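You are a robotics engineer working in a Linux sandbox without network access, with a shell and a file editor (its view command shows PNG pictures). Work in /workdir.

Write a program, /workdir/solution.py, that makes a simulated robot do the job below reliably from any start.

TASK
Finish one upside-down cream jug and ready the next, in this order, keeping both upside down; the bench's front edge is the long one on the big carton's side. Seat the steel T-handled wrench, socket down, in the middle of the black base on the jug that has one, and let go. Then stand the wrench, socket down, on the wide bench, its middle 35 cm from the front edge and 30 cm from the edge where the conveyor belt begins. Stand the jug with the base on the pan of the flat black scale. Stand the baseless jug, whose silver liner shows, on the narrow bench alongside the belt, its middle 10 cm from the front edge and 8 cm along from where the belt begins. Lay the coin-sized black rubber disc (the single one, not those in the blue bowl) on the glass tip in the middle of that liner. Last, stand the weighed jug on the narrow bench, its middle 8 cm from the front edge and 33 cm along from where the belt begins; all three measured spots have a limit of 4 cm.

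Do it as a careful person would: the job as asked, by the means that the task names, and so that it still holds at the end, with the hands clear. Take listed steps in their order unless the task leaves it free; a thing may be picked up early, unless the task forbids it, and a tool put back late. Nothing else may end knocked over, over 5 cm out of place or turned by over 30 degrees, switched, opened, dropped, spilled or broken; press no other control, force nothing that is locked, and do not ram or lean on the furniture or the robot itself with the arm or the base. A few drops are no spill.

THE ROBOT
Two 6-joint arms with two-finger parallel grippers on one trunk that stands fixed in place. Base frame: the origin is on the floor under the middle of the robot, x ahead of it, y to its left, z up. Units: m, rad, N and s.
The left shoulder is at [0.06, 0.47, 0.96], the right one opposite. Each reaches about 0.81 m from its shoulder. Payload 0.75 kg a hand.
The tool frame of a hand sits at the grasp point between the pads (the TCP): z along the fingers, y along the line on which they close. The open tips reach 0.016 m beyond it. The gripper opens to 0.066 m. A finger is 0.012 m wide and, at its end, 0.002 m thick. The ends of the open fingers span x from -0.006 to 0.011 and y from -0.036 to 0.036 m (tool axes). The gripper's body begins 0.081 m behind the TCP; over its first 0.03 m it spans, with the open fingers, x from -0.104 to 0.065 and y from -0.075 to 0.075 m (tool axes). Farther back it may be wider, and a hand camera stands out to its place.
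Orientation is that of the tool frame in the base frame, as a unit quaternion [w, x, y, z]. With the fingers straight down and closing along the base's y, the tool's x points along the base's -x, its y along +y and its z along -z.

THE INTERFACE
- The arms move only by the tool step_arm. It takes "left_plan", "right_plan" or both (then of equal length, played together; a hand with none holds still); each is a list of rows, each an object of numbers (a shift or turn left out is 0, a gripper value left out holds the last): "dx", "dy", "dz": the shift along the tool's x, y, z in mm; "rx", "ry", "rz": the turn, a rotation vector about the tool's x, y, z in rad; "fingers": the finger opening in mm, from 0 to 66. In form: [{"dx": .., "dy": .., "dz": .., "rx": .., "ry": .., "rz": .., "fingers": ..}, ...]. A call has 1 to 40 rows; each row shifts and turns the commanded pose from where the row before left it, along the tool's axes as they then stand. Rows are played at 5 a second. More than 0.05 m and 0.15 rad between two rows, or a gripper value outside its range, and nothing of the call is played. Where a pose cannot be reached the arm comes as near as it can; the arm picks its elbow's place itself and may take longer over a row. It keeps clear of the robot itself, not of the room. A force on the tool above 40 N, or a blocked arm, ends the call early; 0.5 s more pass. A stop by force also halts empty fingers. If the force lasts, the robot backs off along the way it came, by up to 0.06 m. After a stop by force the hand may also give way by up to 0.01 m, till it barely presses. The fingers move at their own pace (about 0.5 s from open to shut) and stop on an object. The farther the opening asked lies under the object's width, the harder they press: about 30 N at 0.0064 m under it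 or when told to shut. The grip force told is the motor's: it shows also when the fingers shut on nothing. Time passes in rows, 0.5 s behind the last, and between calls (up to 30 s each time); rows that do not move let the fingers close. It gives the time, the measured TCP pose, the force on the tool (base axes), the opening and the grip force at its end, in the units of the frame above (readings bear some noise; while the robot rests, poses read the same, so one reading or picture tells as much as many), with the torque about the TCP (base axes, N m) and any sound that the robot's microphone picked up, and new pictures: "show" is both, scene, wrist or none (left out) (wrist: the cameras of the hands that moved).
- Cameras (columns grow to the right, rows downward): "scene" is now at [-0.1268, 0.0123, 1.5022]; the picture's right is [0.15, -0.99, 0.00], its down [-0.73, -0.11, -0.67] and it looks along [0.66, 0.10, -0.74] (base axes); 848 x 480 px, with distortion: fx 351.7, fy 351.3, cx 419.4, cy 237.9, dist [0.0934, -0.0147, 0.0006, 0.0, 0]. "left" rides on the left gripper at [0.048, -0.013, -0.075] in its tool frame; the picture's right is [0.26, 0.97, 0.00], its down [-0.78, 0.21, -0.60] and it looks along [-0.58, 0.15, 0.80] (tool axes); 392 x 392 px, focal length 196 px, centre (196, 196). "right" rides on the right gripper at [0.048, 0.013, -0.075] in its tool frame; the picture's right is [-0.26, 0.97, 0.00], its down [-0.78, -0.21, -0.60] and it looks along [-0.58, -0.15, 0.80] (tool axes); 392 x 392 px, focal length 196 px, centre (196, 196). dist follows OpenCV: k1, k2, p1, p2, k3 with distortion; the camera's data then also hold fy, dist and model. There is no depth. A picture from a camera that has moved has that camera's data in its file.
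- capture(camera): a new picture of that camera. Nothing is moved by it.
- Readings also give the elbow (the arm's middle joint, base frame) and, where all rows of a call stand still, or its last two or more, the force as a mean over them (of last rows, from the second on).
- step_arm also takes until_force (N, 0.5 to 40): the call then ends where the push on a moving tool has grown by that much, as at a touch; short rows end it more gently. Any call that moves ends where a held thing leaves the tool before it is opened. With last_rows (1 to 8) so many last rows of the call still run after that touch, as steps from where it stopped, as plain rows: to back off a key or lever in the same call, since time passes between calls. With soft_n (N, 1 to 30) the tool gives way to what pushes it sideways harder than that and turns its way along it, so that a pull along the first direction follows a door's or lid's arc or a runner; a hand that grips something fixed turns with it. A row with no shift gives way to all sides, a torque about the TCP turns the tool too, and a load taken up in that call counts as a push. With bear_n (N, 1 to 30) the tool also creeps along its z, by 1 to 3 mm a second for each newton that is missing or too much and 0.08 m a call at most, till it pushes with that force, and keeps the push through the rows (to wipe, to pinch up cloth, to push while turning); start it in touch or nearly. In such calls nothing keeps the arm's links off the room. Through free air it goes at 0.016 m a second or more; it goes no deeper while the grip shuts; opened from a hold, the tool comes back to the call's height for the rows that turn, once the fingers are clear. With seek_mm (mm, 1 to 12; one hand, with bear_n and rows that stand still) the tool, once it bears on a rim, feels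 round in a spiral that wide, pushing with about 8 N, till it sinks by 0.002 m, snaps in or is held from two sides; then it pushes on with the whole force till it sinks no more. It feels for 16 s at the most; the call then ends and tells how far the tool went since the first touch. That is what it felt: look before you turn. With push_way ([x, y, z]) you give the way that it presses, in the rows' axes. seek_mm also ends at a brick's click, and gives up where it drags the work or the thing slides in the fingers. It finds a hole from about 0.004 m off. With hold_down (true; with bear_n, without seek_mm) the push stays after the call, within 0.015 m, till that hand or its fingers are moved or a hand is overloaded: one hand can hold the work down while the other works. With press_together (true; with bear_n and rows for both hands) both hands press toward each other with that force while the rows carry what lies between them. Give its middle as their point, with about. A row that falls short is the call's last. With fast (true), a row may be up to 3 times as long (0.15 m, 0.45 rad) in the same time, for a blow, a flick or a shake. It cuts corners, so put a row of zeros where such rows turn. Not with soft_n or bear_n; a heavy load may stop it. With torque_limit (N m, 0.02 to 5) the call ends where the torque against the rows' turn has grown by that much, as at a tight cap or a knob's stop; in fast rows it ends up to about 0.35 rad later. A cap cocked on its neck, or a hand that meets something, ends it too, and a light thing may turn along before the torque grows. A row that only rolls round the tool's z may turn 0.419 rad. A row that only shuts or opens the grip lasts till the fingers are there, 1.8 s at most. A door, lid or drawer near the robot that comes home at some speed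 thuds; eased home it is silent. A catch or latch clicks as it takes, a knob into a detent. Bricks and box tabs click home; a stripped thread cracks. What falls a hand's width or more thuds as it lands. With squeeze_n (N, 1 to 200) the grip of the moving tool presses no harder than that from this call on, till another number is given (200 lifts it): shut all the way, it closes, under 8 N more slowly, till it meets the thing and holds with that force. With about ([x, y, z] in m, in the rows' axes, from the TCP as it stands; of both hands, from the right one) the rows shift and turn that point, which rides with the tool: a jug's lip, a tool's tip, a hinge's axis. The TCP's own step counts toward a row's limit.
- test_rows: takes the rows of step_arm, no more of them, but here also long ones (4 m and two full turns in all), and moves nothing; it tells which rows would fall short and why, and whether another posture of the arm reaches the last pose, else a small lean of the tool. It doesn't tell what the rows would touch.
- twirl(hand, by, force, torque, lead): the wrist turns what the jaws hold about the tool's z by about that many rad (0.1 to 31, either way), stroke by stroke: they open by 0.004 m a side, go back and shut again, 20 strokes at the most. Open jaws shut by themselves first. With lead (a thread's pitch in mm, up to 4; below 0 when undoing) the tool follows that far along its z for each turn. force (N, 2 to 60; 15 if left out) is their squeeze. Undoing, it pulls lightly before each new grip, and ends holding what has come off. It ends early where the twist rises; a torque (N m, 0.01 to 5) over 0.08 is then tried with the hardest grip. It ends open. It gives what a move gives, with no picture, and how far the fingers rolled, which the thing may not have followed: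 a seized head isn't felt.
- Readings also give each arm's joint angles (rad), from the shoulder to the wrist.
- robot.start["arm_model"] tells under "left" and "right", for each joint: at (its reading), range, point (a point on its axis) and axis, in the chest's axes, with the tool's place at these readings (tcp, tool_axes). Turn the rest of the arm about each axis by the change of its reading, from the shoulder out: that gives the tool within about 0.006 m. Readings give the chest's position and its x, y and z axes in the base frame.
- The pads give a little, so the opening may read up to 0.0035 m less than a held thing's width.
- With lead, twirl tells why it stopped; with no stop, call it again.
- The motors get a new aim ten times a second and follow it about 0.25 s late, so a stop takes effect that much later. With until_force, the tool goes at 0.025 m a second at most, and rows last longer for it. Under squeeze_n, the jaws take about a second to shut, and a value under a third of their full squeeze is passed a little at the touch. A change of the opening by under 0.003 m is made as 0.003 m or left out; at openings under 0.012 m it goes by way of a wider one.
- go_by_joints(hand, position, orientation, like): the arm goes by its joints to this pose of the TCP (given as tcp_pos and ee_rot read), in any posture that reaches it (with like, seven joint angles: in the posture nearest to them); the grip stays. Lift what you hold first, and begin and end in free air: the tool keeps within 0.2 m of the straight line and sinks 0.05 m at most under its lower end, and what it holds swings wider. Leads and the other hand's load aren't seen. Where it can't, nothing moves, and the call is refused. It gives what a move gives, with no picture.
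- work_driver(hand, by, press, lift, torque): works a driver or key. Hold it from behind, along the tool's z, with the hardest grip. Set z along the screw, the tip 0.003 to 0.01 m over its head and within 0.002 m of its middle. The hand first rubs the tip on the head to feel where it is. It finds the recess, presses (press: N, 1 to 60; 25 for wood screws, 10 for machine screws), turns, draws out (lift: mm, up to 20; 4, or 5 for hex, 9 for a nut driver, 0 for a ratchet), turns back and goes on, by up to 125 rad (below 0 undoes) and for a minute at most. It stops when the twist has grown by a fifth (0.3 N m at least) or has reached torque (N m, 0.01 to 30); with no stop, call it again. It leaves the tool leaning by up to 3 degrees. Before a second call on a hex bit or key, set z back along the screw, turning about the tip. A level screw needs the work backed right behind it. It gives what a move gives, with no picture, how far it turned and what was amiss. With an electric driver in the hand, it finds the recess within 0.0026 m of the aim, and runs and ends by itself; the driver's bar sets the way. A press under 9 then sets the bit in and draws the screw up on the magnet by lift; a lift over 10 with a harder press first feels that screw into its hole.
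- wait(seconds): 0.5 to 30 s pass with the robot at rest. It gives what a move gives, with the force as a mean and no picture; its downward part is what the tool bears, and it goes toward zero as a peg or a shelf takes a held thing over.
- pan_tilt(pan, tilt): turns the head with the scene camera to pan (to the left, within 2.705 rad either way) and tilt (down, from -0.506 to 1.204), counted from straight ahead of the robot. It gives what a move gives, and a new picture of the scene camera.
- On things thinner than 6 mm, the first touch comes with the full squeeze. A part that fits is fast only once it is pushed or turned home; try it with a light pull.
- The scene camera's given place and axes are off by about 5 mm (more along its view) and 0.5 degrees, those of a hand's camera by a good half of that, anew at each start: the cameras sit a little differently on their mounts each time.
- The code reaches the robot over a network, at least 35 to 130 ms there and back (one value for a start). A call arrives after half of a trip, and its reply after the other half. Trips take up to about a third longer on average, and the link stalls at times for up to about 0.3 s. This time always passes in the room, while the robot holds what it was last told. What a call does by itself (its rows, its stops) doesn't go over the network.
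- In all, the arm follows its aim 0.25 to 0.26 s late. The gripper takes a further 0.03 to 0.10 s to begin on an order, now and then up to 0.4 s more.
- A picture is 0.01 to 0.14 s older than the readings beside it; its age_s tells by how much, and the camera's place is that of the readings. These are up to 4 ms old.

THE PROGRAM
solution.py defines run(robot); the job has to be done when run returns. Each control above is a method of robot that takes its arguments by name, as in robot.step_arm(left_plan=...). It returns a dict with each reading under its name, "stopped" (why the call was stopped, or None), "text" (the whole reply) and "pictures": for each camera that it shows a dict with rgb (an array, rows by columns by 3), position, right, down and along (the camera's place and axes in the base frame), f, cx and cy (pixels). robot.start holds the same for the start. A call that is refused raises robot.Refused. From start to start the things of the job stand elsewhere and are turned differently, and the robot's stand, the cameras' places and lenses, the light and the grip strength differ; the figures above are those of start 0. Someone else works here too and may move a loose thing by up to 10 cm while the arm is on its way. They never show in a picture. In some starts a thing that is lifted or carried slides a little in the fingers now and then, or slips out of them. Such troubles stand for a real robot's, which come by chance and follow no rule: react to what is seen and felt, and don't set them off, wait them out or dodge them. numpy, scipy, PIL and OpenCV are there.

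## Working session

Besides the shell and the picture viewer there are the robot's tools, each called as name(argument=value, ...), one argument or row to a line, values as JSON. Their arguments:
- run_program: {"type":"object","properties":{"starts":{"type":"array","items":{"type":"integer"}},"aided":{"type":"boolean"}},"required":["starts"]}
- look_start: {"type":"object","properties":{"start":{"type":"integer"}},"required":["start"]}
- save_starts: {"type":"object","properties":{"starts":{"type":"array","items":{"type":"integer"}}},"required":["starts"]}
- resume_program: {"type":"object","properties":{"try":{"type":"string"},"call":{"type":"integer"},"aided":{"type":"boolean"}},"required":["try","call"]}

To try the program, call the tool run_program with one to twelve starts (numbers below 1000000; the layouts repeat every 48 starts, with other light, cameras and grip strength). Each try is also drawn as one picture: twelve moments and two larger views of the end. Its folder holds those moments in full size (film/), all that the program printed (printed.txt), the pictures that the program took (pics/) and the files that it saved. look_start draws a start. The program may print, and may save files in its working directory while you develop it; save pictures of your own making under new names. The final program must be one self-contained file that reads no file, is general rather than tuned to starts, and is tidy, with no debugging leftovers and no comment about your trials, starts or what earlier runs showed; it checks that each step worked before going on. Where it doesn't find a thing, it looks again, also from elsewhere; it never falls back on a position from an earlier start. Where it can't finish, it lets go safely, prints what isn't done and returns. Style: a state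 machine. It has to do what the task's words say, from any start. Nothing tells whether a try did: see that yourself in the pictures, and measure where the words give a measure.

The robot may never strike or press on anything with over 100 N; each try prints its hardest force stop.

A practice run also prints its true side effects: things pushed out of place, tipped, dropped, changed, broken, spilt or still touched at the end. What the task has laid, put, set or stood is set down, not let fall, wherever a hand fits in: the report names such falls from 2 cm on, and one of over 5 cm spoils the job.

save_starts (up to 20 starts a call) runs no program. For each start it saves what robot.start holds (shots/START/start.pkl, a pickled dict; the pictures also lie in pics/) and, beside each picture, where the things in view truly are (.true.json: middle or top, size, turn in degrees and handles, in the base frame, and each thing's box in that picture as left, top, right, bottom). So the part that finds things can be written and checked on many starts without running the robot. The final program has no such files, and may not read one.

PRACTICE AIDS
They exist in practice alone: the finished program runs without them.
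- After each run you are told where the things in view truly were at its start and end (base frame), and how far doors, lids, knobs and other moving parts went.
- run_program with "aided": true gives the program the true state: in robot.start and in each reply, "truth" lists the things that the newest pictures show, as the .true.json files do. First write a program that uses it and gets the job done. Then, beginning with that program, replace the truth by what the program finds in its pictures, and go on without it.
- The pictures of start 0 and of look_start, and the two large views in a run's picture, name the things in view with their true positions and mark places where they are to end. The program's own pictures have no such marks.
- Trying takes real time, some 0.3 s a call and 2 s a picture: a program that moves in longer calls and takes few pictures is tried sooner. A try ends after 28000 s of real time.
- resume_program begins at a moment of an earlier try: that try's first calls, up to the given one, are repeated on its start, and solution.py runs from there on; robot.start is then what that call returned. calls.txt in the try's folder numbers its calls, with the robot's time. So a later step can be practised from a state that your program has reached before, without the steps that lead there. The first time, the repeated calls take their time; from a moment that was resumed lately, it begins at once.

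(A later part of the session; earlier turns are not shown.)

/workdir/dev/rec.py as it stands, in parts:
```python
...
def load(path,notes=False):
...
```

View /workdir/runs/060_start201/film.png

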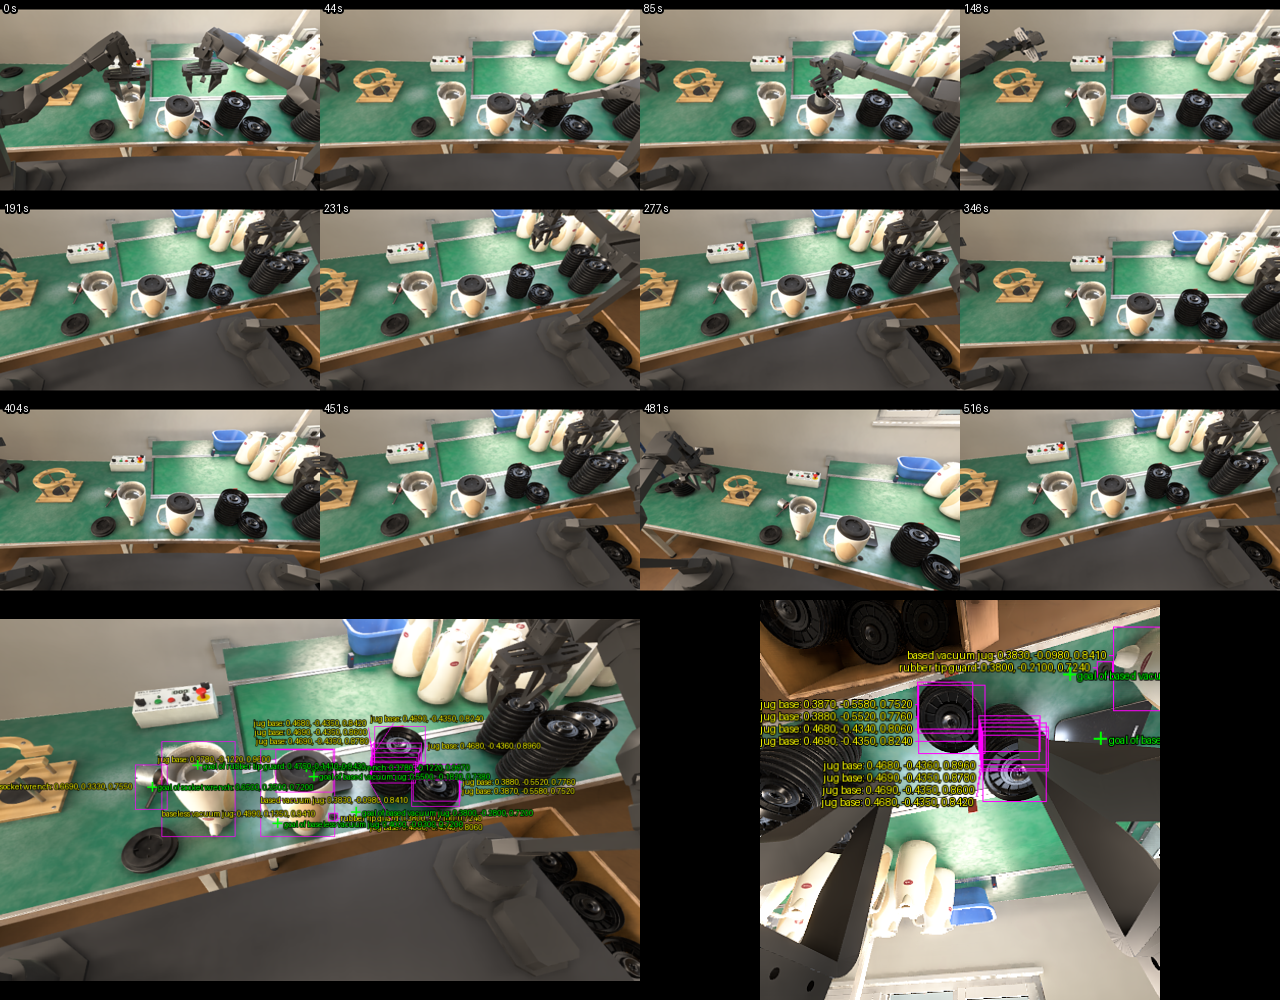

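```bash
cd /workdir; sed -n 1,310p src/p1*.py
```

```text
# ---------------------------------------------------------------- the things' shapes
# An outline is a table of rows: point, tangent, outward direction, and how the logarithms of red,
# green and blue change on the way out.

CREAM, BRIGHT, DARK, ANY = (-1.2, 0.0, 0.9), (-0.6, -0.4, 0.0), (0.3, 0.7, 0.0), (0.0, 0.0, 0.0)
ON_GREEN, LIT_CREAM = (-0.6, 1.0, 0.0), (-1.1, 0.0, 0.3)
NO_OUTLINE = np.zeros((0, 12))


def rows_of(points, tangents, outward, contrast):
    return np.hstack([np.broadcast_to(part, (len(points), np.shape(part)[-1]))
                      for part in (points, tangents, outward, contrast)])


def circle(radius, z, count, contrast):
    out = heading(np.linspace(0, 2 * np.pi, count, endpoint=False))
    return rows_of(radius * out + z * UP, np.cross(UP, out), out, contrast)


def segment(a, b, outward, count, contrast):
    return rows_of(np.linspace(a, b, count), unit(np.subtract(b, a)), outward, contrast)


def rectangle(middle, half_x, half_y, rounding, count, contrast):
    sides = [(s * AHEAD, half_x, LEFT * (half_y - rounding)) for s in (1, -1)]
    sides += [(s * LEFT, half_y, AHEAD * (half_x - rounding)) for s in (1, -1)]
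    return np.vstack([segment(middle + out * half - span, middle + out * half + span, out, count, contrast)
                      for out, half, span in sides])


def flanks(z, radius, eye, contrast):
    """The two side lines of an upright body of revolution, as seen from the eye."""
    slope = np.gradient(radius, z)
    cosine = (radius + slope * (eye[2] - z)) / length(eye[:2])
    keep = np.tile(np.abs(cosine) < 0.97, 2)
    half = np.arccos(np.clip(cosine, -1, 1))
    out = heading(bearing(eye) + np.r_[half, -half])
    points = np.tile(radius, 2)[:, None] * out + np.tile(z, 2)[:, None] * UP
    normal = out - np.tile(slope, 2)[:, None] * UP
    return rows_of(points, unit(np.cross(normal, eye - points)), normal, contrast)[keep]


def tube(path, half_width, half_depth, eye, contrast):
    """The two side lines of a bar whose path lies in the x-z plane; its width lies along y."""
    along = unit(np.gradient(path, axis=0))
    across, out = np.cross(along, LEFT), unit(np.cross(along, eye - path))
    wide, deep = half_width * out[:, 1:2], half_depth * (out * across).sum(1, keepdims=True)
    reach = (half_width * wide * LEFT + half_depth * deep * across) / np.hypot(wide, deep)
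    return np.vstack([rows_of(path + s * reach, along, s * out, contrast) for s in (1, -1)])


def egg(middle, half_axes, eye, count, contrast):
    """The outline of an ellipsoid."""
    sight = (eye - middle) / half_axes
    first, angles = unit(np.cross(sight, [0.6, 0.8, 0.0])), np.linspace(0, 2 * np.pi, count, endpoint=False)[:, None]
    out = np.cos(angles) * first + np.sin(angles) * np.cross(unit(sight), first)
    points = sight / (sight @ sight) + out * np.sqrt(max(1 - 1 / (sight @ sight), 0))
    tangents = unit(np.cross(sight, out) * half_axes)
    return rows_of(middle + points * half_axes, tangents, unit(points / half_axes), contrast)


def cylinder_gap(points, radius, low, high):
    side, end = length(points[..., :2]) - radius, np.maximum(points[..., 2] - high, low - points[..., 2])
    return np.where((side > 0) & (end > 0), np.hypot(side, end), np.maximum(side, end))


class Shape:
    """A thing in its own frame: the origin is under its axis, on what it stands on."""

    top = 0.0                  # height of the part that is seen best
    symmetry = 2 * np.pi       # the turn after which it looks the same
    middle = np.zeros(3)       # the point that is put on a measured spot
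    least_share = 0.45         # of its outline in view that must lie on edges of the picture
    least_count = 35           # of such points
    held_share = 0.58          # the same share, when it is seen in the fingers
    swings = np.linspace(-0.3, 0.3, 11)    # by which it may turn between the pads
    slide = 0.015              # by which it may shift there

    def flare(self, eye):
        """By how much a thin bright rim seems wider on each side."""
        return 0.002 * min(length(eye - self.top * UP), 0.4)

    def dense(self, count, eye):
        """The number of points on a line: more of them from close by, where only a part is in view."""
        return int(count * np.clip(0.3 / length(eye - self.top * UP), 1, 2.5))

    def round_outline(self, eye):
        return NO_OUTLINE

    def turning_outline(self, eye):
        return NO_OUTLINE

    def hulls(self, eye):
        """Sets of points whose hulls together cover it."""
        return [self.round_outline(eye)[:, :3], self.turning_outline(eye)[:, :3]]

    def gap(self, points):
        """Distance to the surface, below zero inside."""
        return np.ones(points.shape[:-1])

    def room(self, points):
        """The same, for keeping clear of it."""
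        return self.gap(points)

    def has_colour(self, view, pose):
        return True

    def gripped(self, width, across):
        """Its shape between fingers that close along across."""
        return self

    def in_seat(self):
        """Its shape as it looks on its jug."""
        return self

    def leans(self):
        """Poses in its seat's frame, upright or leaning, near which it may lie if it has just missed its seat."""
        return [Pose(np.zeros(3), turn(lean * heading(toward)))
                for lean, toward in [(0.0, 0.0), *grid(self.leanings, np.arange(12) * np.pi / 6)]]

    def strays(self):
        """The same if it has come down farther off."""
        return [pose.shifted(by) for pose in self.leans() for by in grid(*[[-0.014, 0.014]] * 2, [0.004])]

    def rested(self, pose, eye):
        """A pose in its seat's frame, slid along the line of sight onto what it lies on."""
        return pose

    def outline(self, eye, round_part=True, turning_part=True):
        """The rows that the thing does not hide itself."""
        rows = np.vstack([self.round_outline(eye) if round_part else NO_OUTLINE,
                          self.turning_outline(eye) if turning_part else NO_OUTLINE])
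        steps = np.minimum(length(eye - rows[:, :3]), 0.25)[:, None] * np.linspace(0.1, 1, 36) ** 2
        sight = rows[:, None, :3] + unit(eye - rows[:, :3])[:, None] * steps[..., None]
        return rows[self.gap(sight).min(1, initial=1) > -0.0006]


class Jug(Shape):
    """Upside down, with its handle toward x and its spout opposite."""

    top = 0.242
    middle = 0.0125 * AHEAD    # halfway between the axis and the middle with the handle counted in
    RIM, BORE = 0.0762, 0.074
    HEIGHTS = np.array([0.02, 0.06, 0.11, 0.16, 0.20, 0.242])
    RADII = np.array([0.0485, 0.0603, 0.0713, 0.0756, 0.0773, 0.0777])
    HANDLE = np.array([[0.086, 0, 0.197], [0.100, 0, 0.190], [0.111, 0, 0.170], [0.118, 0, 0.140], [0.122, 0, 0.110],
                       [0.120, 0, 0.080], [0.113, 0, 0.051], [0.104, 0, 0.037], [0.082, 0, 0.035]])
    HANDLE_SIZE = np.array([0.0114, 0.0057])
    SPOUT = np.array([[-0.050, 0, 0.028], [-0.060, 0, 0.015]])
    SPOUT_SIZE = 0.017

    def radius(self, z):
        return np.interp(z, self.HEIGHTS, self.RADII)

    def round_outline(self, eye):
        z = np.linspace(0.03, 0.232, 22)
        wall = np.interp(length(eye[:2]), [0.07, 0.12], [0.0, 0.0013])    # from the side, the wall shows past the rim
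        rim = circle(self.RIM + wall + self.flare(eye), self.top, self.dense(60, eye), LIT_CREAM)
        return np.vstack([flanks(z, self.radius(z), eye, CREAM), rim[rim[:, 6:9] @ eye < self.RIM]])

    def handle(self, eye):
        path = np.vstack([np.linspace(a, b, 3, endpoint=False) for a, b in zip(self.HANDLE, self.HANDLE[1:])])
        return tube(path, *self.HANDLE_SIZE, eye, CREAM)

    def spout(self, eye):
        end = egg(self.SPOUT[1], self.SPOUT_SIZE, eye, 20, CREAM)
        return np.vstack([tube(np.linspace(*self.SPOUT, 5), self.SPOUT_SIZE, self.SPOUT_SIZE, eye, CREAM),
                          end[end[:, 6:9] @ unit(self.SPOUT[1] - self.SPOUT[0]) > 0.15]])

    def turning_outline(self, eye):
        """Handle and spout, less what runs along the body's outline; before the body they are cream on cream."""
        rows = np.vstack([self.handle(eye), self.spout(eye)])
        sight = rows[:, None, :3] + unit(eye - rows[:, :3])[:, None] * np.linspace(-0.2, 0.25, 46)[:, None]
        passes = Jug.gap(self, sight).min(1)
        rows[passes < 0, 9:] = ANY
        return rows[np.abs(passes) > 0.006]

    def hulls(self, eye):
        return [part(eye)[:, :3] for part in (self.round_outline, self.handle, self.spout)]

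    def gap(self, points):
        return cylinder_gap(points, self.radius(points[..., 2]) - 0.0005, 0.0, self.top)

    def room(self, points):
        return np.minimum(self.gap(points), length(points[..., None, :] - self.HANDLE).min(-1) - 0.015)

    def skin(self):
        rings = [circle(radius, z, 20, ANY)[:, :3] for radius, z in zip(self.RADII, self.HEIGHTS)]
        return np.vstack(rings + [self.HANDLE + 0.008 * AHEAD])

    def darkness(self, view, pose):
        """How much darker the top's middle is than the body."""
        eye = pose.local(view.pose.p)
        body = circle(0.0755, self.top, 40, ANY)[:, :3]
        if length(eye[:2]) > 0.2:
            body = 0.077 * heading(bearing(eye) + np.linspace(-0.8, 0.8, 15)) + 0.2 * UP
        return view.colour(pose.put(body))[0] - view.colour(pose.put(circle(0.052, self.top, 40, ANY)[:, :3]))[0]


class BasedJug(Jug):
    SEAT, LIP = 0.244, 0.0095  # the height of the floor in the base's middle, and of the ring over it
    RING, RECESS, CROWN = 0.061, 0.0371, 0.2532
    LUG_HALF, LUG_TOP = 0.0019, 0.2522

    def round_outline(self, eye):
        return np.vstack([super().round_outline(eye), circle(self.RECESS, self.CROWN, self.dense(32, eye), ANY),
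                          circle(self.BORE - self.flare(eye), self.top, self.dense(70, eye), DARK)])

    def turning_outline(self, eye):
        lugs = [segment(0.029 * out + side, 0.0352 * out + side, side - self.LUG_TOP * UP, 5, BRIGHT)
                for out in heading(np.arange(4) * np.pi / 2)
                for side in np.outer([1, -1], self.LUG_HALF * np.cross(UP, out)) + self.LUG_TOP * UP]
        return np.vstack([super().turning_outline(eye), *lugs[:8 * (length(eye - self.top * UP) < 0.3)]])

    def gap(self, points):
        return np.minimum(super().gap(points), cylinder_gap(points, self.RING, 0.2, self.CROWN - 0.001))

    def has_colour(self, view, pose):
        return self.darkness(view, pose) > 0.4


class BaselessJug(Jug):
    SEAT, LIP = 0.223, 0.007   # the height of the liner's dome, and of the glass tip over it
    LINER = np.array([0.0633, 0.0633, 0.0445])

    def round_outline(self, eye):
        bore = circle(self.BORE - self.flare(eye), self.top, self.dense(40, eye), DARK)
        return np.vstack([super().round_outline(eye), bore])

    @classmethod
    def dome(cls, radius):
        """The height of the liner at a distance from the axis, counted from its top."""
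        wide, _, high = cls.LINER
        return high * (np.sqrt(1 - np.minimum(radius / wide, 1) ** 2) - 1)

    def liner(self, eye):
        """The dome's outline, as far as it shows through the opening."""
        rows = egg((self.SEAT - self.LINER[2]) * UP, self.LINER, eye, self.dense(36, eye), ANY)
        opening = rows[:, :3] + (eye - rows[:, :3]) * (self.top - rows[:, 2:3]) / (eye[2] - rows[:, 2:3])
        return rows[(length(opening[:, :2]) < self.BORE - 0.004) & (rows[:, 2] > 0.185)]

    def outline(self, eye, round_part=True, turning_part=True):
        near = round_part and length(eye - self.top * UP) < 0.35
        return np.vstack([super().outline(eye, round_part, turning_part), self.liner(eye) if near else NO_OUTLINE])

    def has_colour(self, view, pose):
        return self.darkness(view, pose) < 0.9


class Wrench(Shape):
    """Socket down, with its rod along x."""

    top = 0.06
    symmetry = np.pi
    held_share, swings = 0.5, np.linspace(-0.9, 0.9, 23)
    leanings = [0.07, 0.16, 0.27]    # beside its seat
    OUTER, INNER, RIM_HEIGHT = 0.035, 0.0323, 0.0604
    ROD_HEIGHT, ROD_HALF, ROD_RADIUS, TAPE_RADIUS = 0.0663, 0.11, 0.0048, 0.0061

    def round_outline(self, eye):
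        count, z = self.dense(40, eye), np.linspace(0.006, 0.05, self.dense(8, eye))
        return np.vstack([circle(self.OUTER + self.flare(eye), self.RIM_HEIGHT, count, BRIGHT),
                          circle(self.INNER - self.flare(eye), self.RIM_HEIGHT, count, DARK),
                          flanks(z, np.full(len(z), self.OUTER), eye, ANY), circle(self.OUTER, 0.0, count, ANY)])

    def rod(self, count):
        return np.linspace(-1, 1, count)[:, None] * (self.ROD_HALF - 0.004) * AHEAD + self.ROD_HEIGHT * UP

    def turning_outline(self, eye):
        rod = self.rod(self.dense(36, eye))
        radius = np.where(np.abs(rod[:, :1]) < 0.024, self.TAPE_RADIUS, self.ROD_RADIUS)
        return tube(rod, radius, radius, eye, ANY)

    def hulls(self, eye):
        rod = self.rod(23)[:, None] + np.roll(circle(self.ROD_RADIUS, 0.0, 8, ANY)[:, :3], 1, 1)
        return [self.round_outline(eye)[:, :3], rod.reshape(-1, 3)]

    def gap(self, points):
        on_rod = np.clip(points[..., :1], -self.ROD_HALF, self.ROD_HALF) * AHEAD + self.ROD_HEIGHT * UP
        return np.minimum(cylinder_gap(points, self.OUTER, 0.0, self.top), length(points - on_rod) - self.ROD_RADIUS)

    def skin(self):
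        return np.vstack([self.rod(11)] + [circle(self.OUTER, z, 12, ANY)[:, :3] for z in (0.0, self.top)])


class WrenchedJug(BasedJug):
    """With the wrench on it, at a pose in the jug's frame."""

    def __init__(self, pose):
        self.wrench, self.pose = Wrench(), pose

    def on_top(self, rows):
        points, tangents, outward, contrast = np.hsplit(rows, 4)
        return rows_of(self.pose.put(points), tangents @ self.pose.R.T, outward @ self.pose.R.T, contrast)

    def round_outline(self, eye):
        return np.vstack([super().round_outline(eye), self.on_top(self.wrench.round_outline(self.pose.local(eye)))])

    def turning_outline(self, eye):
        return np.vstack([super().turning_outline(eye), self.on_top(self.wrench.turning_outline(self.pose.local(eye)))])

    def gap(self, points):
        return np.minimum(super().gap(points), self.wrench.gap(self.pose.local(points)))

    def has_colour(self, view, pose):
        return True
```

```bash
cd /workdir; ls runs/060_start201/pics | tr '\n' ' '; echo; sed -n 130,225p runs/060_start201/calls.txt | awk '{printf "%s %s %s | ", $1,$2,$4}'; echo; cat runs/060_start201/printed.txt | head -3; cat dev/rec.py
```

```text
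000_left.json 000_left.png 000_right.json 000_right.png 000_scene.json 000_scene.png 002_left.json 002_left.png 004_left.json 004_left.png 008_right.json 008_right.png 011_right.json 011_right.png 013_scene.json 013_scene.png 016_right.json 016_right.png 018_right.json 018_right.png 027_right.json 027_right.png 030_right.json 030_right.png 032_right.json 032_right.png 036_right.json 036_right.png 044_right.json 044_right.png 060_right.json 060_right.png 069_right.json 069_right.png 072_scene.json 072_scene.png 077_left.json 077_left.png 080_left.json 080_left.png 089_left.json 089_left.png 099_scene.json 099_scene.png 100_scene.json 100_scene.png 101_scene.json 101_scene.png 103_right.json 103_right.png 105_right.json 105_right.png 108_right.json 108_right.png 112_left.json 112_left.png 114_left.json 114_left.png 120_scene.json 120_scene.png 122_right.json 122_right.png 125_scene.json 125_scene.png 126_scene.json 126_scene.png 127_scene.json 127_scene.png 129_right.json 129_right.png 131_right.json 131_right.png 134_right.json 134_right.png 137_left.json 137_left.png 139_left.json 139_left.png 145_scene.json 145_scene.png 147_right.json 147_right.png 150_scene.json 150_scene.png 151_scene.json 151_scene.png 152_scene.json 152_scene.png 154_right.json 154_right.png 156_right.json 156_right.png 162_scene.json 162_scene.png 163_scene.json 163_scene.png 164_scene.json 164_scene.png 166_right.json 166_right.png 168_right.json 168_right.png 170_right.json 170_right.png 174_left.json 174_left.png 176_left.json 176_left.png 181_scene.json 181_scene.png 183_right.json 183_right.png 185_scene.json 185_scene.png 186_scene.json 186_scene.png 187_scene.json 187_scene.png 189_right.json 189_right.png 191_right.json 191_right.png 193_right.json 193_right.png 197_left.json 197_left.png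 199_left.json 199_left.png 204_scene.json 204_scene.png 206_right.json 206_right.png 208_scene.json 208_scene.png 209_scene.json 209_scene.png 210_scene.json 210_scene.png 212_right.json 212_right.png 214_right.json 214_right.png 216_right.json 216_right.png 219_left.json 219_left.png 222_left.json 222_left.png 227_scene.json 227_scene.png 229_right.json 229_right.png 231_scene.json 231_scene.png 232_scene.json 232_scene.png 233_scene.json 233_scene.png 235_right.json 235_right.png 237_right.json 237_right.png 239_right.json 239_right.png 242_left.json 242_left.png 244_left.json 244_left.png 
130 291.0 step_arm | 131 291.8 step_arm | 132 293.6 step_arm | 133 295.8 step_arm | 134 296.6 go_by_joints | 135 304.2 step_arm | 136 305.5 pan_tilt | 137 308.5 pan_tilt | 138 311.5 pan_tilt | 139 315.9 step_arm | 140 316.7 step_arm | 141 319.6 step_arm | 142 320.3 step_arm | 143 324.9 step_arm | 144 325.7 step_arm | 145 328.9 step_arm | 146 332.5 step_arm | 147 333.3 step_arm | 148 336.5 step_arm | 149 337.3 step_arm | 150 339.9 step_arm | 151 342.0 step_arm | 152 342.8 go_by_joints | 153 344.8 step_arm | 154 346.1 pan_tilt | 155 352.0 step_arm | 156 352.8 step_arm | 157 363.4 step_arm | 158 364.5 pan_tilt | 159 367.5 pan_tilt | 160 370.5 pan_tilt | 161 375.0 step_arm | 162 375.8 step_arm | 163 378.6 step_arm | 164 379.3 step_arm | 165 383.8 step_arm | 166 384.6 step_arm | 167 387.3 step_arm | 168 390.9 step_arm | 169 391.7 step_arm | 170 394.9 step_arm | 171 395.6 step_arm | 172 398.2 step_arm | 173 400.4 step_arm | 174 401.2 go_by_joints | 175 403.2 step_arm | 176 404.4 pan_tilt | 177 409.8 step_arm | 178 410.5 step_arm | 179 421.1 step_arm | 180 422.2 pan_tilt | 181 424.9 pan_tilt | 182 427.6 pan_tilt | 183 431.8 step_arm | 184 432.6 step_arm | 185 435.2 step_arm | 186 436.0 step_arm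 | 187 440.0 step_arm | 188 440.8 step_arm | 189 443.3 step_arm | 190 446.9 step_arm | 191 447.7 step_arm | 192 450.7 step_arm | 193 451.5 step_arm | 194 453.9 step_arm | 195 456.1 step_arm | 196 456.9 go_by_joints | 197 458.9 step_arm | 198 460.2 pan_tilt | 199 465.8 step_arm | 200 466.5 step_arm | 201 477.3 step_arm | 202 478.4 pan_tilt | 203 481.1 pan_tilt | 204 483.7 pan_tilt | 205 488.0 step_arm | 206 488.8 step_arm | 207 491.5 step_arm | 208 492.3 step_arm | 209 496.4 step_arm | 210 497.2 step_arm | 211 499.9 step_arm | 212 503.5 step_arm | 213 504.2 step_arm | 214 507.3 step_arm | 215 508.1 step_arm | 216 510.6 step_arm | 217 512.8 step_arm | 218 513.5 go_by_joints | 219 515.5 step_arm | 
Trouble while standing the wrench on the wide bench: the left arm was stopped: stopped in row 26 (left hand): the held thing left the tool; the commanded pose is now the measured one.
Trouble while standing the wrench on the wide bench: the wrench is not to be found.
Trouble while standing the wrench on the wide bench: the wrench is not to be found.
import pickle, cv2, numpy as np, time, copy
def pack(r):
    r=dict(r); r.pop('text',None) if len(r.get('text',''))>3000 else None
    P={}
    for k,c in r.get('pictures',{}).items():
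        c=dict(c); c['rgb']=cv2.imencode('.png',c['rgb'],[cv2.IMWRITE_PNG_COMPRESSION,1])[1]; P[k]=c
    r['pictures']=P
    return r
def unpack(r):
    for c in r.get('pictures',{}).values():
        if c['rgb'].ndim<3: c['rgb']=cv2.imdecode(c['rgb'],cv2.IMREAD_COLOR)
    return r
class Rec:
    def __init__(s,robot):
        s.robot=robot; s.start=robot.start; s.Refused=robot.Refused; s.f=open('log.pkl','wb'); s.n=0
        s.last=robot.start; s.truth=robot.start.get('truth')
        pickle.dump(('start',{},pack(robot.start)),s.f)
    def __getattr__(s,name):
        def call(**kw):
            try: r=getattr(s.robot,name)(**kw)
            except s.Refused as e:
                s.note('refused',n=s.n,name=name,kw=kw,why=str(e)); print(f'  #{s.n} REFUSED {name} {e}'); raise
            s.n+=1; s.last=r
            if 'truth' in r: s.truth=r['truth']
            pickle.dump((name,kw,pack(r)),s.f); s.f.flush()
            return r
        return call
    def note(s,tag,**kw):
        pickle.dump(('note',dict(tag=tag,**kw),{}),s.f); s.f.flush()
def load(path,notes=False):
    import os
    if os.path.isdir(path): path+='/log.pkl'
    out=[]
    with open(path,'rb') as f:
        while True:
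            try: n,k,r=pickle.load(f)
            except EOFError: break
            if n=='note' and not notes: continue
            out.append((n,k,unpack(r)))
    return out
def thing(truth,name,near=None):
    T=[t for t in truth if t['name']==name]
    if near is not None: T.sort(key=lambda t:np.linalg.norm(np.array(t.get('centre',t.get('top')))[:len(near)]-near))
    return T[0] if T else None
def restore(J,m,f='state'):
    S=pickle.load(open(f'/workdir/dev/{f}.pkl','rb'))
    def back(x): return getattr(m,x[0])(*[back(v) for v in x[1]]) if isinstance(x,tuple) and isinstance(x[0],str) else x
    for h,d in S['arms'].items():
        for n,v in d.items(): setattr(J.arms[h],n,back(v))
    J.things={n:back(p) for n,p in S['things'].items()}; J.bench=back(S['bench'])
```

```bash
cd /workdir; ./py - <<'E'
import cv2,numpy as np,json
d='runs/060_start201/pics/'
L=['089_left','112_left','114_left','122_right','139_left','147_right','154_right','156_right']
ims=[]
for n in L:
    im=cv2.imread(d+n+'.png'); cv2.putText(im,n,(2,385),0,.6,(0,255,255),2); ims.append(im)
    print(n,np.round(json.load(open(d+n+'.json'))['position'],3))
top=np.vstack([np.hstack(ims[:4]),np.hstack(ims[4:])])
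a=cv2.imread(d+'099_scene.png'); b=cv2.imread(d+'162_scene.png')
row=np.hstack([a[:,:784],b[:,:784]])
cv2.imwrite('view/a.png',np.vstack([top,row]))
E
cat src/p3*.py
```

```text
089_left [ 0.326 -0.087  1.061]
112_left [0.346 0.216 1.133]
114_left [0.383 0.413 1.137]
122_right [ 0.325 -0.18   1.164]
139_left [0.382 0.413 1.136]
147_right [ 0.358 -0.22   1.153]
154_right [ 0.385 -0.687  0.832]
156_right [ 0.419 -0.661  0.824]


# ---------------------------------------------------------------- the arms

SIDE = {"left": 1, "right": -1}
UPPER_ARM, UPPER_BEND, FOREARM, HAND = 0.30585, 0.196, 0.3, 0.1997
LIMITS = np.array([[-3.054, 3.054], [-1.815, 1.221], [0.035, 3.106], [-3.054, 3.054], [-1.832, 2.199], [-3.054, 3.054]])
WIDE_OPEN = 0.066
HIGH = 1.1                     # of the TCP, for travelling over the things
OVERTURN = 5.0                 # the cost, as a strain, of bending the wrist over with a load
TRUNK = 0.16                   # the wrist keeps this far from the robot's middle
LIFTING_REACH = 0.53           # of the wrist; farther out, the shoulder is too weak to lift a load


def rot_y(angle):
    c, s = np.cos(angle), np.sin(angle)
    return np.array([[c, 0, s], [0, 1, 0], [-s, 0, c]])


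def rot_z(angle):
    c, s = np.cos(angle), np.sin(angle)
    return np.array([[c, -s, 0], [s, c, 0], [0, 0, 1]])


class Chain:
    """The kinematics of one arm."""

    def __init__(self, hand):
        self.shoulder = np.array([0.06, 0.47 * SIDE[hand], 0.96])
        self.mirror = np.where([1, 0, 0, 1, 0, 1], -SIDE[hand], 1.0)

    def links(self, q):
        """The elbow, the wrist and the tool's pose."""
        swivel, shoulder, elbow, roll, bend, spin = q * self.mirror
        elbow_at = self.shoulder + UPPER_ARM * (rot_z(swivel) @ rot_y(shoulder + UPPER_BEND))[:, 2]
        forearm = rot_z(swivel) @ rot_y(shoulder + elbow)
        wrist_at = elbow_at + FOREARM * forearm[:, 2]
        R = forearm @ rot_z(roll) @ rot_y(bend) @ rot_z(spin)
        return elbow_at, wrist_at, Pose(wrist_at + HAND * R[:, 2], R)

    def forward(self, q):
        return self.links(q)[2]

    def stretch(self, q):
        return length(self.links(q)[1] - self.shoulder)

    def reach(self, q):
        return length((self.forward(q).p - self.shoulder)[:2])

    def wrist_reach(self, q):
        return length((self.links(q)[1] - self.shoulder)[:2])

    def levers(self, q, point=np.zeros(3)):
        """How a point of the tool moves with each joint."""
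        moved = np.array([self.forward(q + 1e-4 * e).put(point) for e in np.eye(6)])
        return (moved - self.forward(q).put(point)) / 1e-4

    def inverse(self, pose, near=None):
        """Joint angles with the elbow up, or None beyond reach; near picks the wrist's posture."""
        wrist = pose.p - HAND * pose.R[:, 2] - self.shoulder
        d = length(wrist)
        if not 0.12 < d < UPPER_ARM + FOREARM - 0.002:
            return None
        swivel, slope = bearing(wrist), np.arctan2(length(wrist[:2]), wrist[2])
        shoulder = slope - np.arccos((UPPER_ARM ** 2 + d * d - FOREARM ** 2) / (2 * UPPER_ARM * d)) - UPPER_BEND
        pitch = slope + np.arccos((FOREARM ** 2 + d * d - UPPER_ARM ** 2) / (2 * FOREARM * d))
        return self.oriented(np.array([swivel, shoulder, pitch - shoulder]) * self.mirror[:3], pose.R, near)

    def oriented(self, q, R, near=None):
        """The first three of these joint angles, and those of the wrist that then give the tool the axes R."""
        arm = q[:3] * self.mirror[:3]
        M = (rot_z(arm[0]) @ rot_y(arm[1] + arm[2])).T @ R
        roll, bend, spin = bearing(M[:, 2]), np.arccos(np.clip(M[2, 2], -1, 1)), np.arctan2(M[2, 1], -M[2, 0])
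        ways = np.array([[*arm, roll, bend, spin], [*arm, wrap(roll + np.pi), -bend, wrap(spin + np.pi)]]) * self.mirror
        if near is None:
            return min(ways, key=lambda way: abs(way[3]) + 0.35 * abs(way[5]))
        ways[:, 3::2] = near[3::2] + wrap(ways[:, 3::2] - near[3::2])
        return min(ways, key=lambda way: np.abs(way - near).sum())


def margin(q):
    return -1.0 if q is None else min((q - LIMITS[:, 0]).min(), (LIMITS[:, 1] - q).min())


def eased(duration):
    t = np.linspace(0, 1, int(duration * 7.5) + 3)[1:]
    return t * t * (3 - 2 * t)


class Link:
    """The robot and its latest readings."""

    def __init__(self, robot):
        self.robot = robot
        self.now = dict(robot.start)

    def call(self, name, **arguments):
        try:
            reply = getattr(self.robot, name)(**arguments)
        except self.robot.Refused as refusal:
            raise Refusal(f"{name} was refused: {refusal}") from refusal
        self.now.update(reply)
        return reply


class Arm(Chain):
    """Moves one arm so that the tool, not only its command, follows a path.

    Each joint trails its command by a dead band of friction. The band's middle is learnt from the
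    readings, and the command leads the joint by half the band. The tool's true axes differ from the
    read ones by a skew, which is learnt from how upright things look to the hand's camera."""

    BODY = np.vstack([grid([-0.028, 0.028], np.linspace(-0.075, 0.075, 7), [-0.081, -0.112]),
                      grid([-0.104, -0.065], [-0.022, 0.022], [-0.095, -0.125]),
                      grid([0.062], [-0.026, 0.026], [-0.065, -0.095]),
                      grid([-0.03, 0.03], [-0.025, 0.025], [-0.15, -0.2])])

    def __init__(self, link, hand):
        super().__init__(hand)
        self.link, self.hand = link, hand
        self.aim = self.forward(self.joints())
        self.sag = np.zeros(6)
        self.skew = np.eye(3)
        self.mount = None
        self.offset = np.zeros(3)  # where this hand finds things, less where the head finds them
        self.load = None           # what it holds

    def read(self, name):
        return self.link.now[f"{self.hand}_{name}"]

    def joints(self):
        """The joint angles, made finer by the reading of the TCP."""
        q = np.delete(np.array(self.read("joint angles"), float), 2)
        return q + np.linalg.lstsq(self.levers(q).T, self.read("tcp_pos") - self.forward(q).p, rcond=0.1)[0]

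    def read_pose(self):
        return self.forward(self.joints())

    def width(self):
        return self.read("gripper_width")

    def holds(self):
        return bool(self.load) and self.width() > 0.4 * self.load.width

    def is_laden(self):
        return bool(self.load) and not isinstance(self.load.shape, Disc)

    def is_overdrawn(self, q):
        """Whether the load is so far out that the shoulder can hardly lift it."""
        return self.is_laden() and self.reach(q) > 0.64

    def is_taxed(self, q):
        """Whether the friction of shoulder and elbow passes for a hard push if one lifts while the other sinks."""
        return self.stretch(q) > (0.51 if self.is_laden() else 0.575)

    def tool(self, q=None):
        pose = self.read_pose() if q is None else self.forward(q)
        return Pose(pose.p, pose.R @ self.skew)

    def solve(self, tool, near=None):
        return self.inverse(Pose(tool.p, tool.R @ self.skew.T), near)

    def strain(self, tool, near=None):
        """How awkward a pose is: near a joint's limit, at full stretch or with a straight wrist."""
        q = self.solve(tool, near)
        if margin(q) < 0.06 or length(self.links(q)[1][:2]) < TRUNK:
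            return np.inf
        stretch = self.stretch(q)
        return (4 * max(0.3 - margin(q), 0) + 30 * max(stretch - 0.52, 0) + 200 * max(stretch - 0.58, 0)
                + 4 * max(0.35 - abs(q[4]), 0) * (0.5 + abs(q[3])) + 120 * max(0.2 - abs(q[4]), 0)
                + 0.3 * q[3] ** 2 + 0.05 * q[5] ** 2)

    def posture(self, tool, near=None):
        """Joint angles for a pose, with the wrist bent as it is near unless that is far more awkward."""
        return self.solve(tool, near if self.strain(tool, near) < self.strain(tool) + OVERTURN else None)

    def folded(self, q, angle=0.9):
        """Joint angles with a level hand swung aside to an angle with the arm, which draws the tool straight in."""
        _, wrist, tool = self.links(q)
        aside = wrap(bearing(tool.R[:, 2]) - bearing(wrist - self.shoulder))
        tool_then = tool.turned(np.sign(aside) * (angle - abs(aside)) * UP, wrist)
        back = bearing(tool.p - self.shoulder) - bearing(tool_then.p - self.shoulder)
        folded = self.inverse(tool_then.turned(back * UP, self.shoulder), q)
        return folded if tool.R[2, 2] > -0.5 and abs(aside) < angle and margin(folded) > 0.06 else q

    def level(self, thing):
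        """Corrects the skew by a thing that is known to be upright, and gives that thing's corrected pose."""
        tool = self.tool()
        skew = turn_of(self.read_pose().R.T @ turn(-thing.tilt()) @ tool.R)
        self.skew = turn(skew * min(1.0, 0.14 / max(length(skew), 1e-6)))
        return self.tool() @ tool.inverse() @ thing

    def body(self, q):
        """Points on the hand and the forearm."""
        elbow, wrist, _ = self.links(q)
        forearm = np.linspace(elbow, wrist, 7) - 0.035 * UP
        return np.vstack([self.tool(q).put(self.BODY), forearm])

    def friction(self, q):
        """Middle and half width of each joint's dead band."""
        _, wrist, tool = self.links(q)
        reach = length(((tool.p + wrist) / 2 - self.shoulder)[:2])
        middle = self.sag + np.array([0, 0.005 + 0.03 * reach, 0.003, 0, 0.001, 0])
        if self.is_laden():
            middle += self.reach(q) * np.array([0, 0.03, 0.006, 0, 0, 0])
        return middle, np.array([0.003, 0.002 + 0.039 * reach, 0.008, 0.0025, 0.0045, 0.003])

    def lag(self):
        q = self.joints()
        commanded = self.inverse(self.aim, q)
        return self.friction(q)[0] if commanded is None else np.clip(q - commanded, -0.08, 0.08)

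    def call(self, name, **arguments):
        reply = self.link.call(name, **arguments)
        if reply["stopped"]:
            self.aim = self.read_pose()
            kind = Overload if "force" in reply["stopped"] else Trouble
            raise kind(f"the {self.hand} arm was stopped: {reply['stopped']}")
        return reply

    def send(self, poses, fingers=None, rest=0, **options):
        rows = []
        for pose in poses:
            step = self.aim.inverse() @ pose
            spin = turn_of(step.R)
            parts = int(max(length(step.p) / 0.045, length(spin) / 0.14)) + 1
            for k in range(parts):
                shift = turn(spin * k / parts).T @ step.p * 1000 / parts
                rows.append(dict(zip(("dx", "dy", "dz", "rx", "ry", "rz"), np.r_[shift, spin / parts].tolist())))
            self.aim = pose
        rows += [{"dx": 0.0} for _ in range(rest)]
        if fingers is not None:
            rows[0]["fingers"] = float(fingers * 1000)
        for first in range(0, len(rows), 40):
            reply = self.call("step_arm", **{self.hand + "_plan": rows[first:first + 40]}, **options)
            if "out of reach" in reply["text"]:
                self.aim = self.read_pose()
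                self.reset()
                raise Trouble(f"the {self.hand} arm fell short")
        return reply

    def by_joints(self, q):
        q = q - self.friction(q)[0]
        pose = self.forward(q)
        self.call("go_by_joints", hand=self.hand, position=pose.p.tolist(), like=np.insert(q, 2, 0.0).tolist(),
                  orientation=np.roll(Rotation.from_matrix(pose.R).as_quat(), 1).tolist())
        self.aim = pose

    def reset(self):
        """Makes the commanded pose known exactly, from which the rows are counted."""
        with suppress(Refusal):
            self.by_joints(self.joints())

    def relax(self):
        """Puts the command in the middle of the dead bands, so that the arm stays put when the fingers move."""
        q = self.joints()
        self.send([self.forward(q - self.friction(q)[0])])

    def follow(self, path, **options):
        """Plays a path, and resumes it after a stop that the joints' friction may have caused.

        Each joint then makes up for what it has given way as it goes on, not before."""
        for _ in range(3):
            try:
                return self.play(self.stairs(path), **options)
            except Overload:
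                q = self.joints()
                if not self.is_taxed(q) or (self.load and not self.holds()):
                    raise
                rest = np.array(path[np.argmin(length(np.array(path) - q)):])
                gone = np.cumsum(np.abs(np.diff(rest, axis=0, prepend=rest[:1])), 0)
                path = list(rest + (q - rest[0]) * (1 - gone / np.maximum(gone[-1], 1e-3)))
        return self.play(self.stairs(path), **options)

    def stairs(self, path):
        """The path with a taxed shoulder and elbow taking turns where they would work against each other."""
        points, rows = np.array([self.joints(), *path]), []
        steps = np.diff(points, axis=0)[:, 1:3] * [0.6, 0.35]
        rise = 0.02 if self.load and isinstance(self.load.shape, Jug) else 0.04
        for opposed, part in groupby(range(len(path)), lambda k: steps[k].prod() < 0 and self.is_taxed(path[k])):
            part = list(part)
            if not opposed:
                rows += [path[k] for k in part]
                continue
            climbed = np.r_[0, np.cumsum(np.abs(steps[part]).min(1))]
            marks = np.linspace(0, climbed[-1], int(climbed[-1] / rise) + 2)
            corners = np.column_stack([np.interp(marks, climbed, joint) for joint in points[part[0]:part[-1] + 2].T])
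            for a, b in zip(corners, corners[1:]):
                top = (a + b) / 2
                lifted = top[1:3] - np.minimum(a, b)[1:3]
                top += [0, *-lifted, 0, lifted.sum() * np.cos(top[3]), 0]
                rows += self.swung(a, top, 0.08) + self.swung(top, b, 0.08)
        return rows

    def play(self, path, **options):
        """Plays a list of joint angles, one a row. A taxed shoulder or elbow that rests leans the other's way."""
        before, lag = self.joints(), self.lag()
        q, way, poses = before, np.zeros(6), []
        for goal in path:
            moving = np.abs(goal - q) > 0.0015
            way, q = np.where(moving, np.sign(goal - q), way), np.where(moving, goal, q)
            if moving[1] != moving[2] and self.is_taxed(goal):
                way[1:3] = way[1:3] @ moving[1:3] * np.where(moving[1:3], 1, [0.9, 1.2])
            middle, half = self.friction(goal)
            lag = np.where(way == 0, lag, middle - way * half)
            poses.append(self.forward(goal - lag))
        reply = self.send(poses, **options)
        lag, (middle, half) = self.lag(), self.friction(path[-1])
        slid = (self.joints() - before) * way > 0.004
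        self.sag += 0.5 * (np.where(slid, lag + way * half, np.clip(middle, lag - half, lag + half)) - middle)
        return reply

    def swing(self, path, **options):
        """Follows a path in free air. Rows cannot take the wrist through its straight posture; the joints can."""
        for bent, part in groupby(range(len(path)), lambda k: abs(path[k][4]) > 0.17):
            part = list(part)
            if not bent:
                with suppress(Refusal):
                    self.by_joints(path[min(part[-1] + 1, len(path) - 1)])
                    continue
            self.follow([path[k] for k in part], **options)

    def straight(self, q, tools, speed):
        """Joint angles from q along straight lines through the tool poses, or None."""
        poses = [self.tool(q), *tools]
        legs = [(a, b.p - a.p, turn_of(a.R.T @ b.R)) for a, b in zip(poses, poses[1:])]
        ends = np.cumsum([max(length(shift), length(spin) / 5, 1e-4) / speed for _, shift, spin in legs])
        path = []
        for s in np.interp(eased(ends[-1]) * ends[-1], np.r_[0, ends], np.arange(len(legs) + 1)):
            k = min(int(s), len(legs) - 1)
            start, shift, spin = legs[k]
            before, q = q, self.solve(Pose(start.p + shift * (s - k), start.R @ turn(spin * (s - k))), q)
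            if margin(q) < 0.01 or np.abs(q - before).max() > 0.5:
                return None
            path.append(q)
        return path

    def swung(self, q, goal, speed):
        """Joint angles from q to the goal's, each joint going evenly."""
        duration = np.max(np.abs(goal - q) * [0.5, 0.5, 0.4, 0.2, 0.25, 0.2]) / speed
        return [q + (goal - q) * s for s in eased(duration)]

    def move(self, *tools, speed=0.12, **options):
        path = self.straight(self.joints(), tools, speed)
        if path is None:
            raise Trouble(f"the {self.hand} arm cannot reach {np.round(tools[-1].p, 2)}")
        return self.follow(path, **options)

    def rise(self, height):
        """Lifts the tool; where the shoulder is too weak for that, by the elbow."""
        q = self.joints()
        shift = self.links(q - [0, 0, height / FOREARM, 0, 0, 0])[1] - self.links(q)[1]
        lifted, upper = (self.solve(self.tool().shifted(by), q) for by in (shift, height * UP))
        is_steep = shift[2] > 0.9 * length(shift)
        if self.is_overdrawn(q) and (is_steep or self.wrist_reach(q) > LIFTING_REACH) and margin(lifted) > 0.01:
            self.follow(self.swung(q, lifted, 0.05))
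        elif abs(q[4]) < 0.5 and upper is not None and margin(upper) < 0.01:    # the wrist cannot keep it level
            self.follow(self.swung(q, np.r_[upper[:3], q[3:]], 0.05))
        else:
            self.move(self.tool().shifted(height * UP), speed=0.05)
        if self.is_taxed(self.joints()):
            self.relax()

    def inch(self, shift, lip=-1.0):
        """Shifts the load finely: sideways by swivel and wrist and, while it is true sideways, down by the shoulder.

        The joints move in jerks, so each step goes by the readings. The last part of the way, as long as lip,
        is not steered. It ends where the load is held up."""
        foot, q, way = self.load.pose.p, self.joints(), np.zeros(6)
        goal, command = self.tool().put(foot) + shift, q - self.lag()
        for _ in range(30):
            before, q = q, self.joints()
            miss, levers = goal - self.tool(q).put(foot), self.levers(q, self.skew @ foot)
            need, (middle, half) = np.zeros(6), self.friction(q)
            if -miss[2] > lip:
                need[[0, 4]] = np.linalg.solve(levers[[0, 4], :2].T, miss[:2])
            aside, lead = np.abs(need) * length(levers), command - q + middle
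            pushed = np.sign(need) * (aside > 0.0006)
            if shift[2] < 0 and miss[2] < -0.001 and lead[1] < half[1] + 0.014 and aside.max() < 0.001:
                pushed[1], need[1] = 1, miss[2] / levers[1, 2]
            if not pushed.any() and not way.any():
                return
            lead = np.maximum(pushed * lead, 0.4 * half) + np.clip(0.6 * np.abs(need), 0.0015, 0.004)
            held = command - np.where(way == 0, q - before, 0.004 * way)
            command, way = np.where(pushed == 0, held, q - middle + pushed * lead), pushed
            self.send([self.forward(command)])

    def settle(self, tool, within):
        for _ in range(4):
            miss = self.tool().inverse() @ tool
            if length(miss.p) < within and length(turn_of(miss.R)) < 10 * within:
                break
            self.move(tool, speed=0.04)

    def touch_down(self, press, most, drift=0.0):
        """Sinks in small steps till the tool stays behind its command by press more than it did in the air."""
        start, least, step = self.aim.p[2], np.inf, drift - 0.003 * UP
        self.move(self.tool().shifted(step), speed=0.02)
        while start - self.aim.p[2] < most + press + 0.03:
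            behind = self.read_pose().p[2] - self.aim.p[2]
            least = min(least, behind)
            if behind - least > press or self.read("wrist_force")[2] > 18:
                return True
            self.send([self.aim.shifted(step)])
        return False

    def grip(self, opening, force=200):
        self.send([], fingers=opening, rest=6, squeeze_n=force)
        return self.width()

    def picture(self):
        return self.send([], rest=1, show="wrist")["pictures"].get(self.hand) or \
            self.link.call("capture", camera=self.hand)["pictures"][self.hand]

    def look(self):
        picture, tool = self.picture(), self.tool()
        return View(picture, tool @ self.mount).without((Fingers(self.width()), tool))
```

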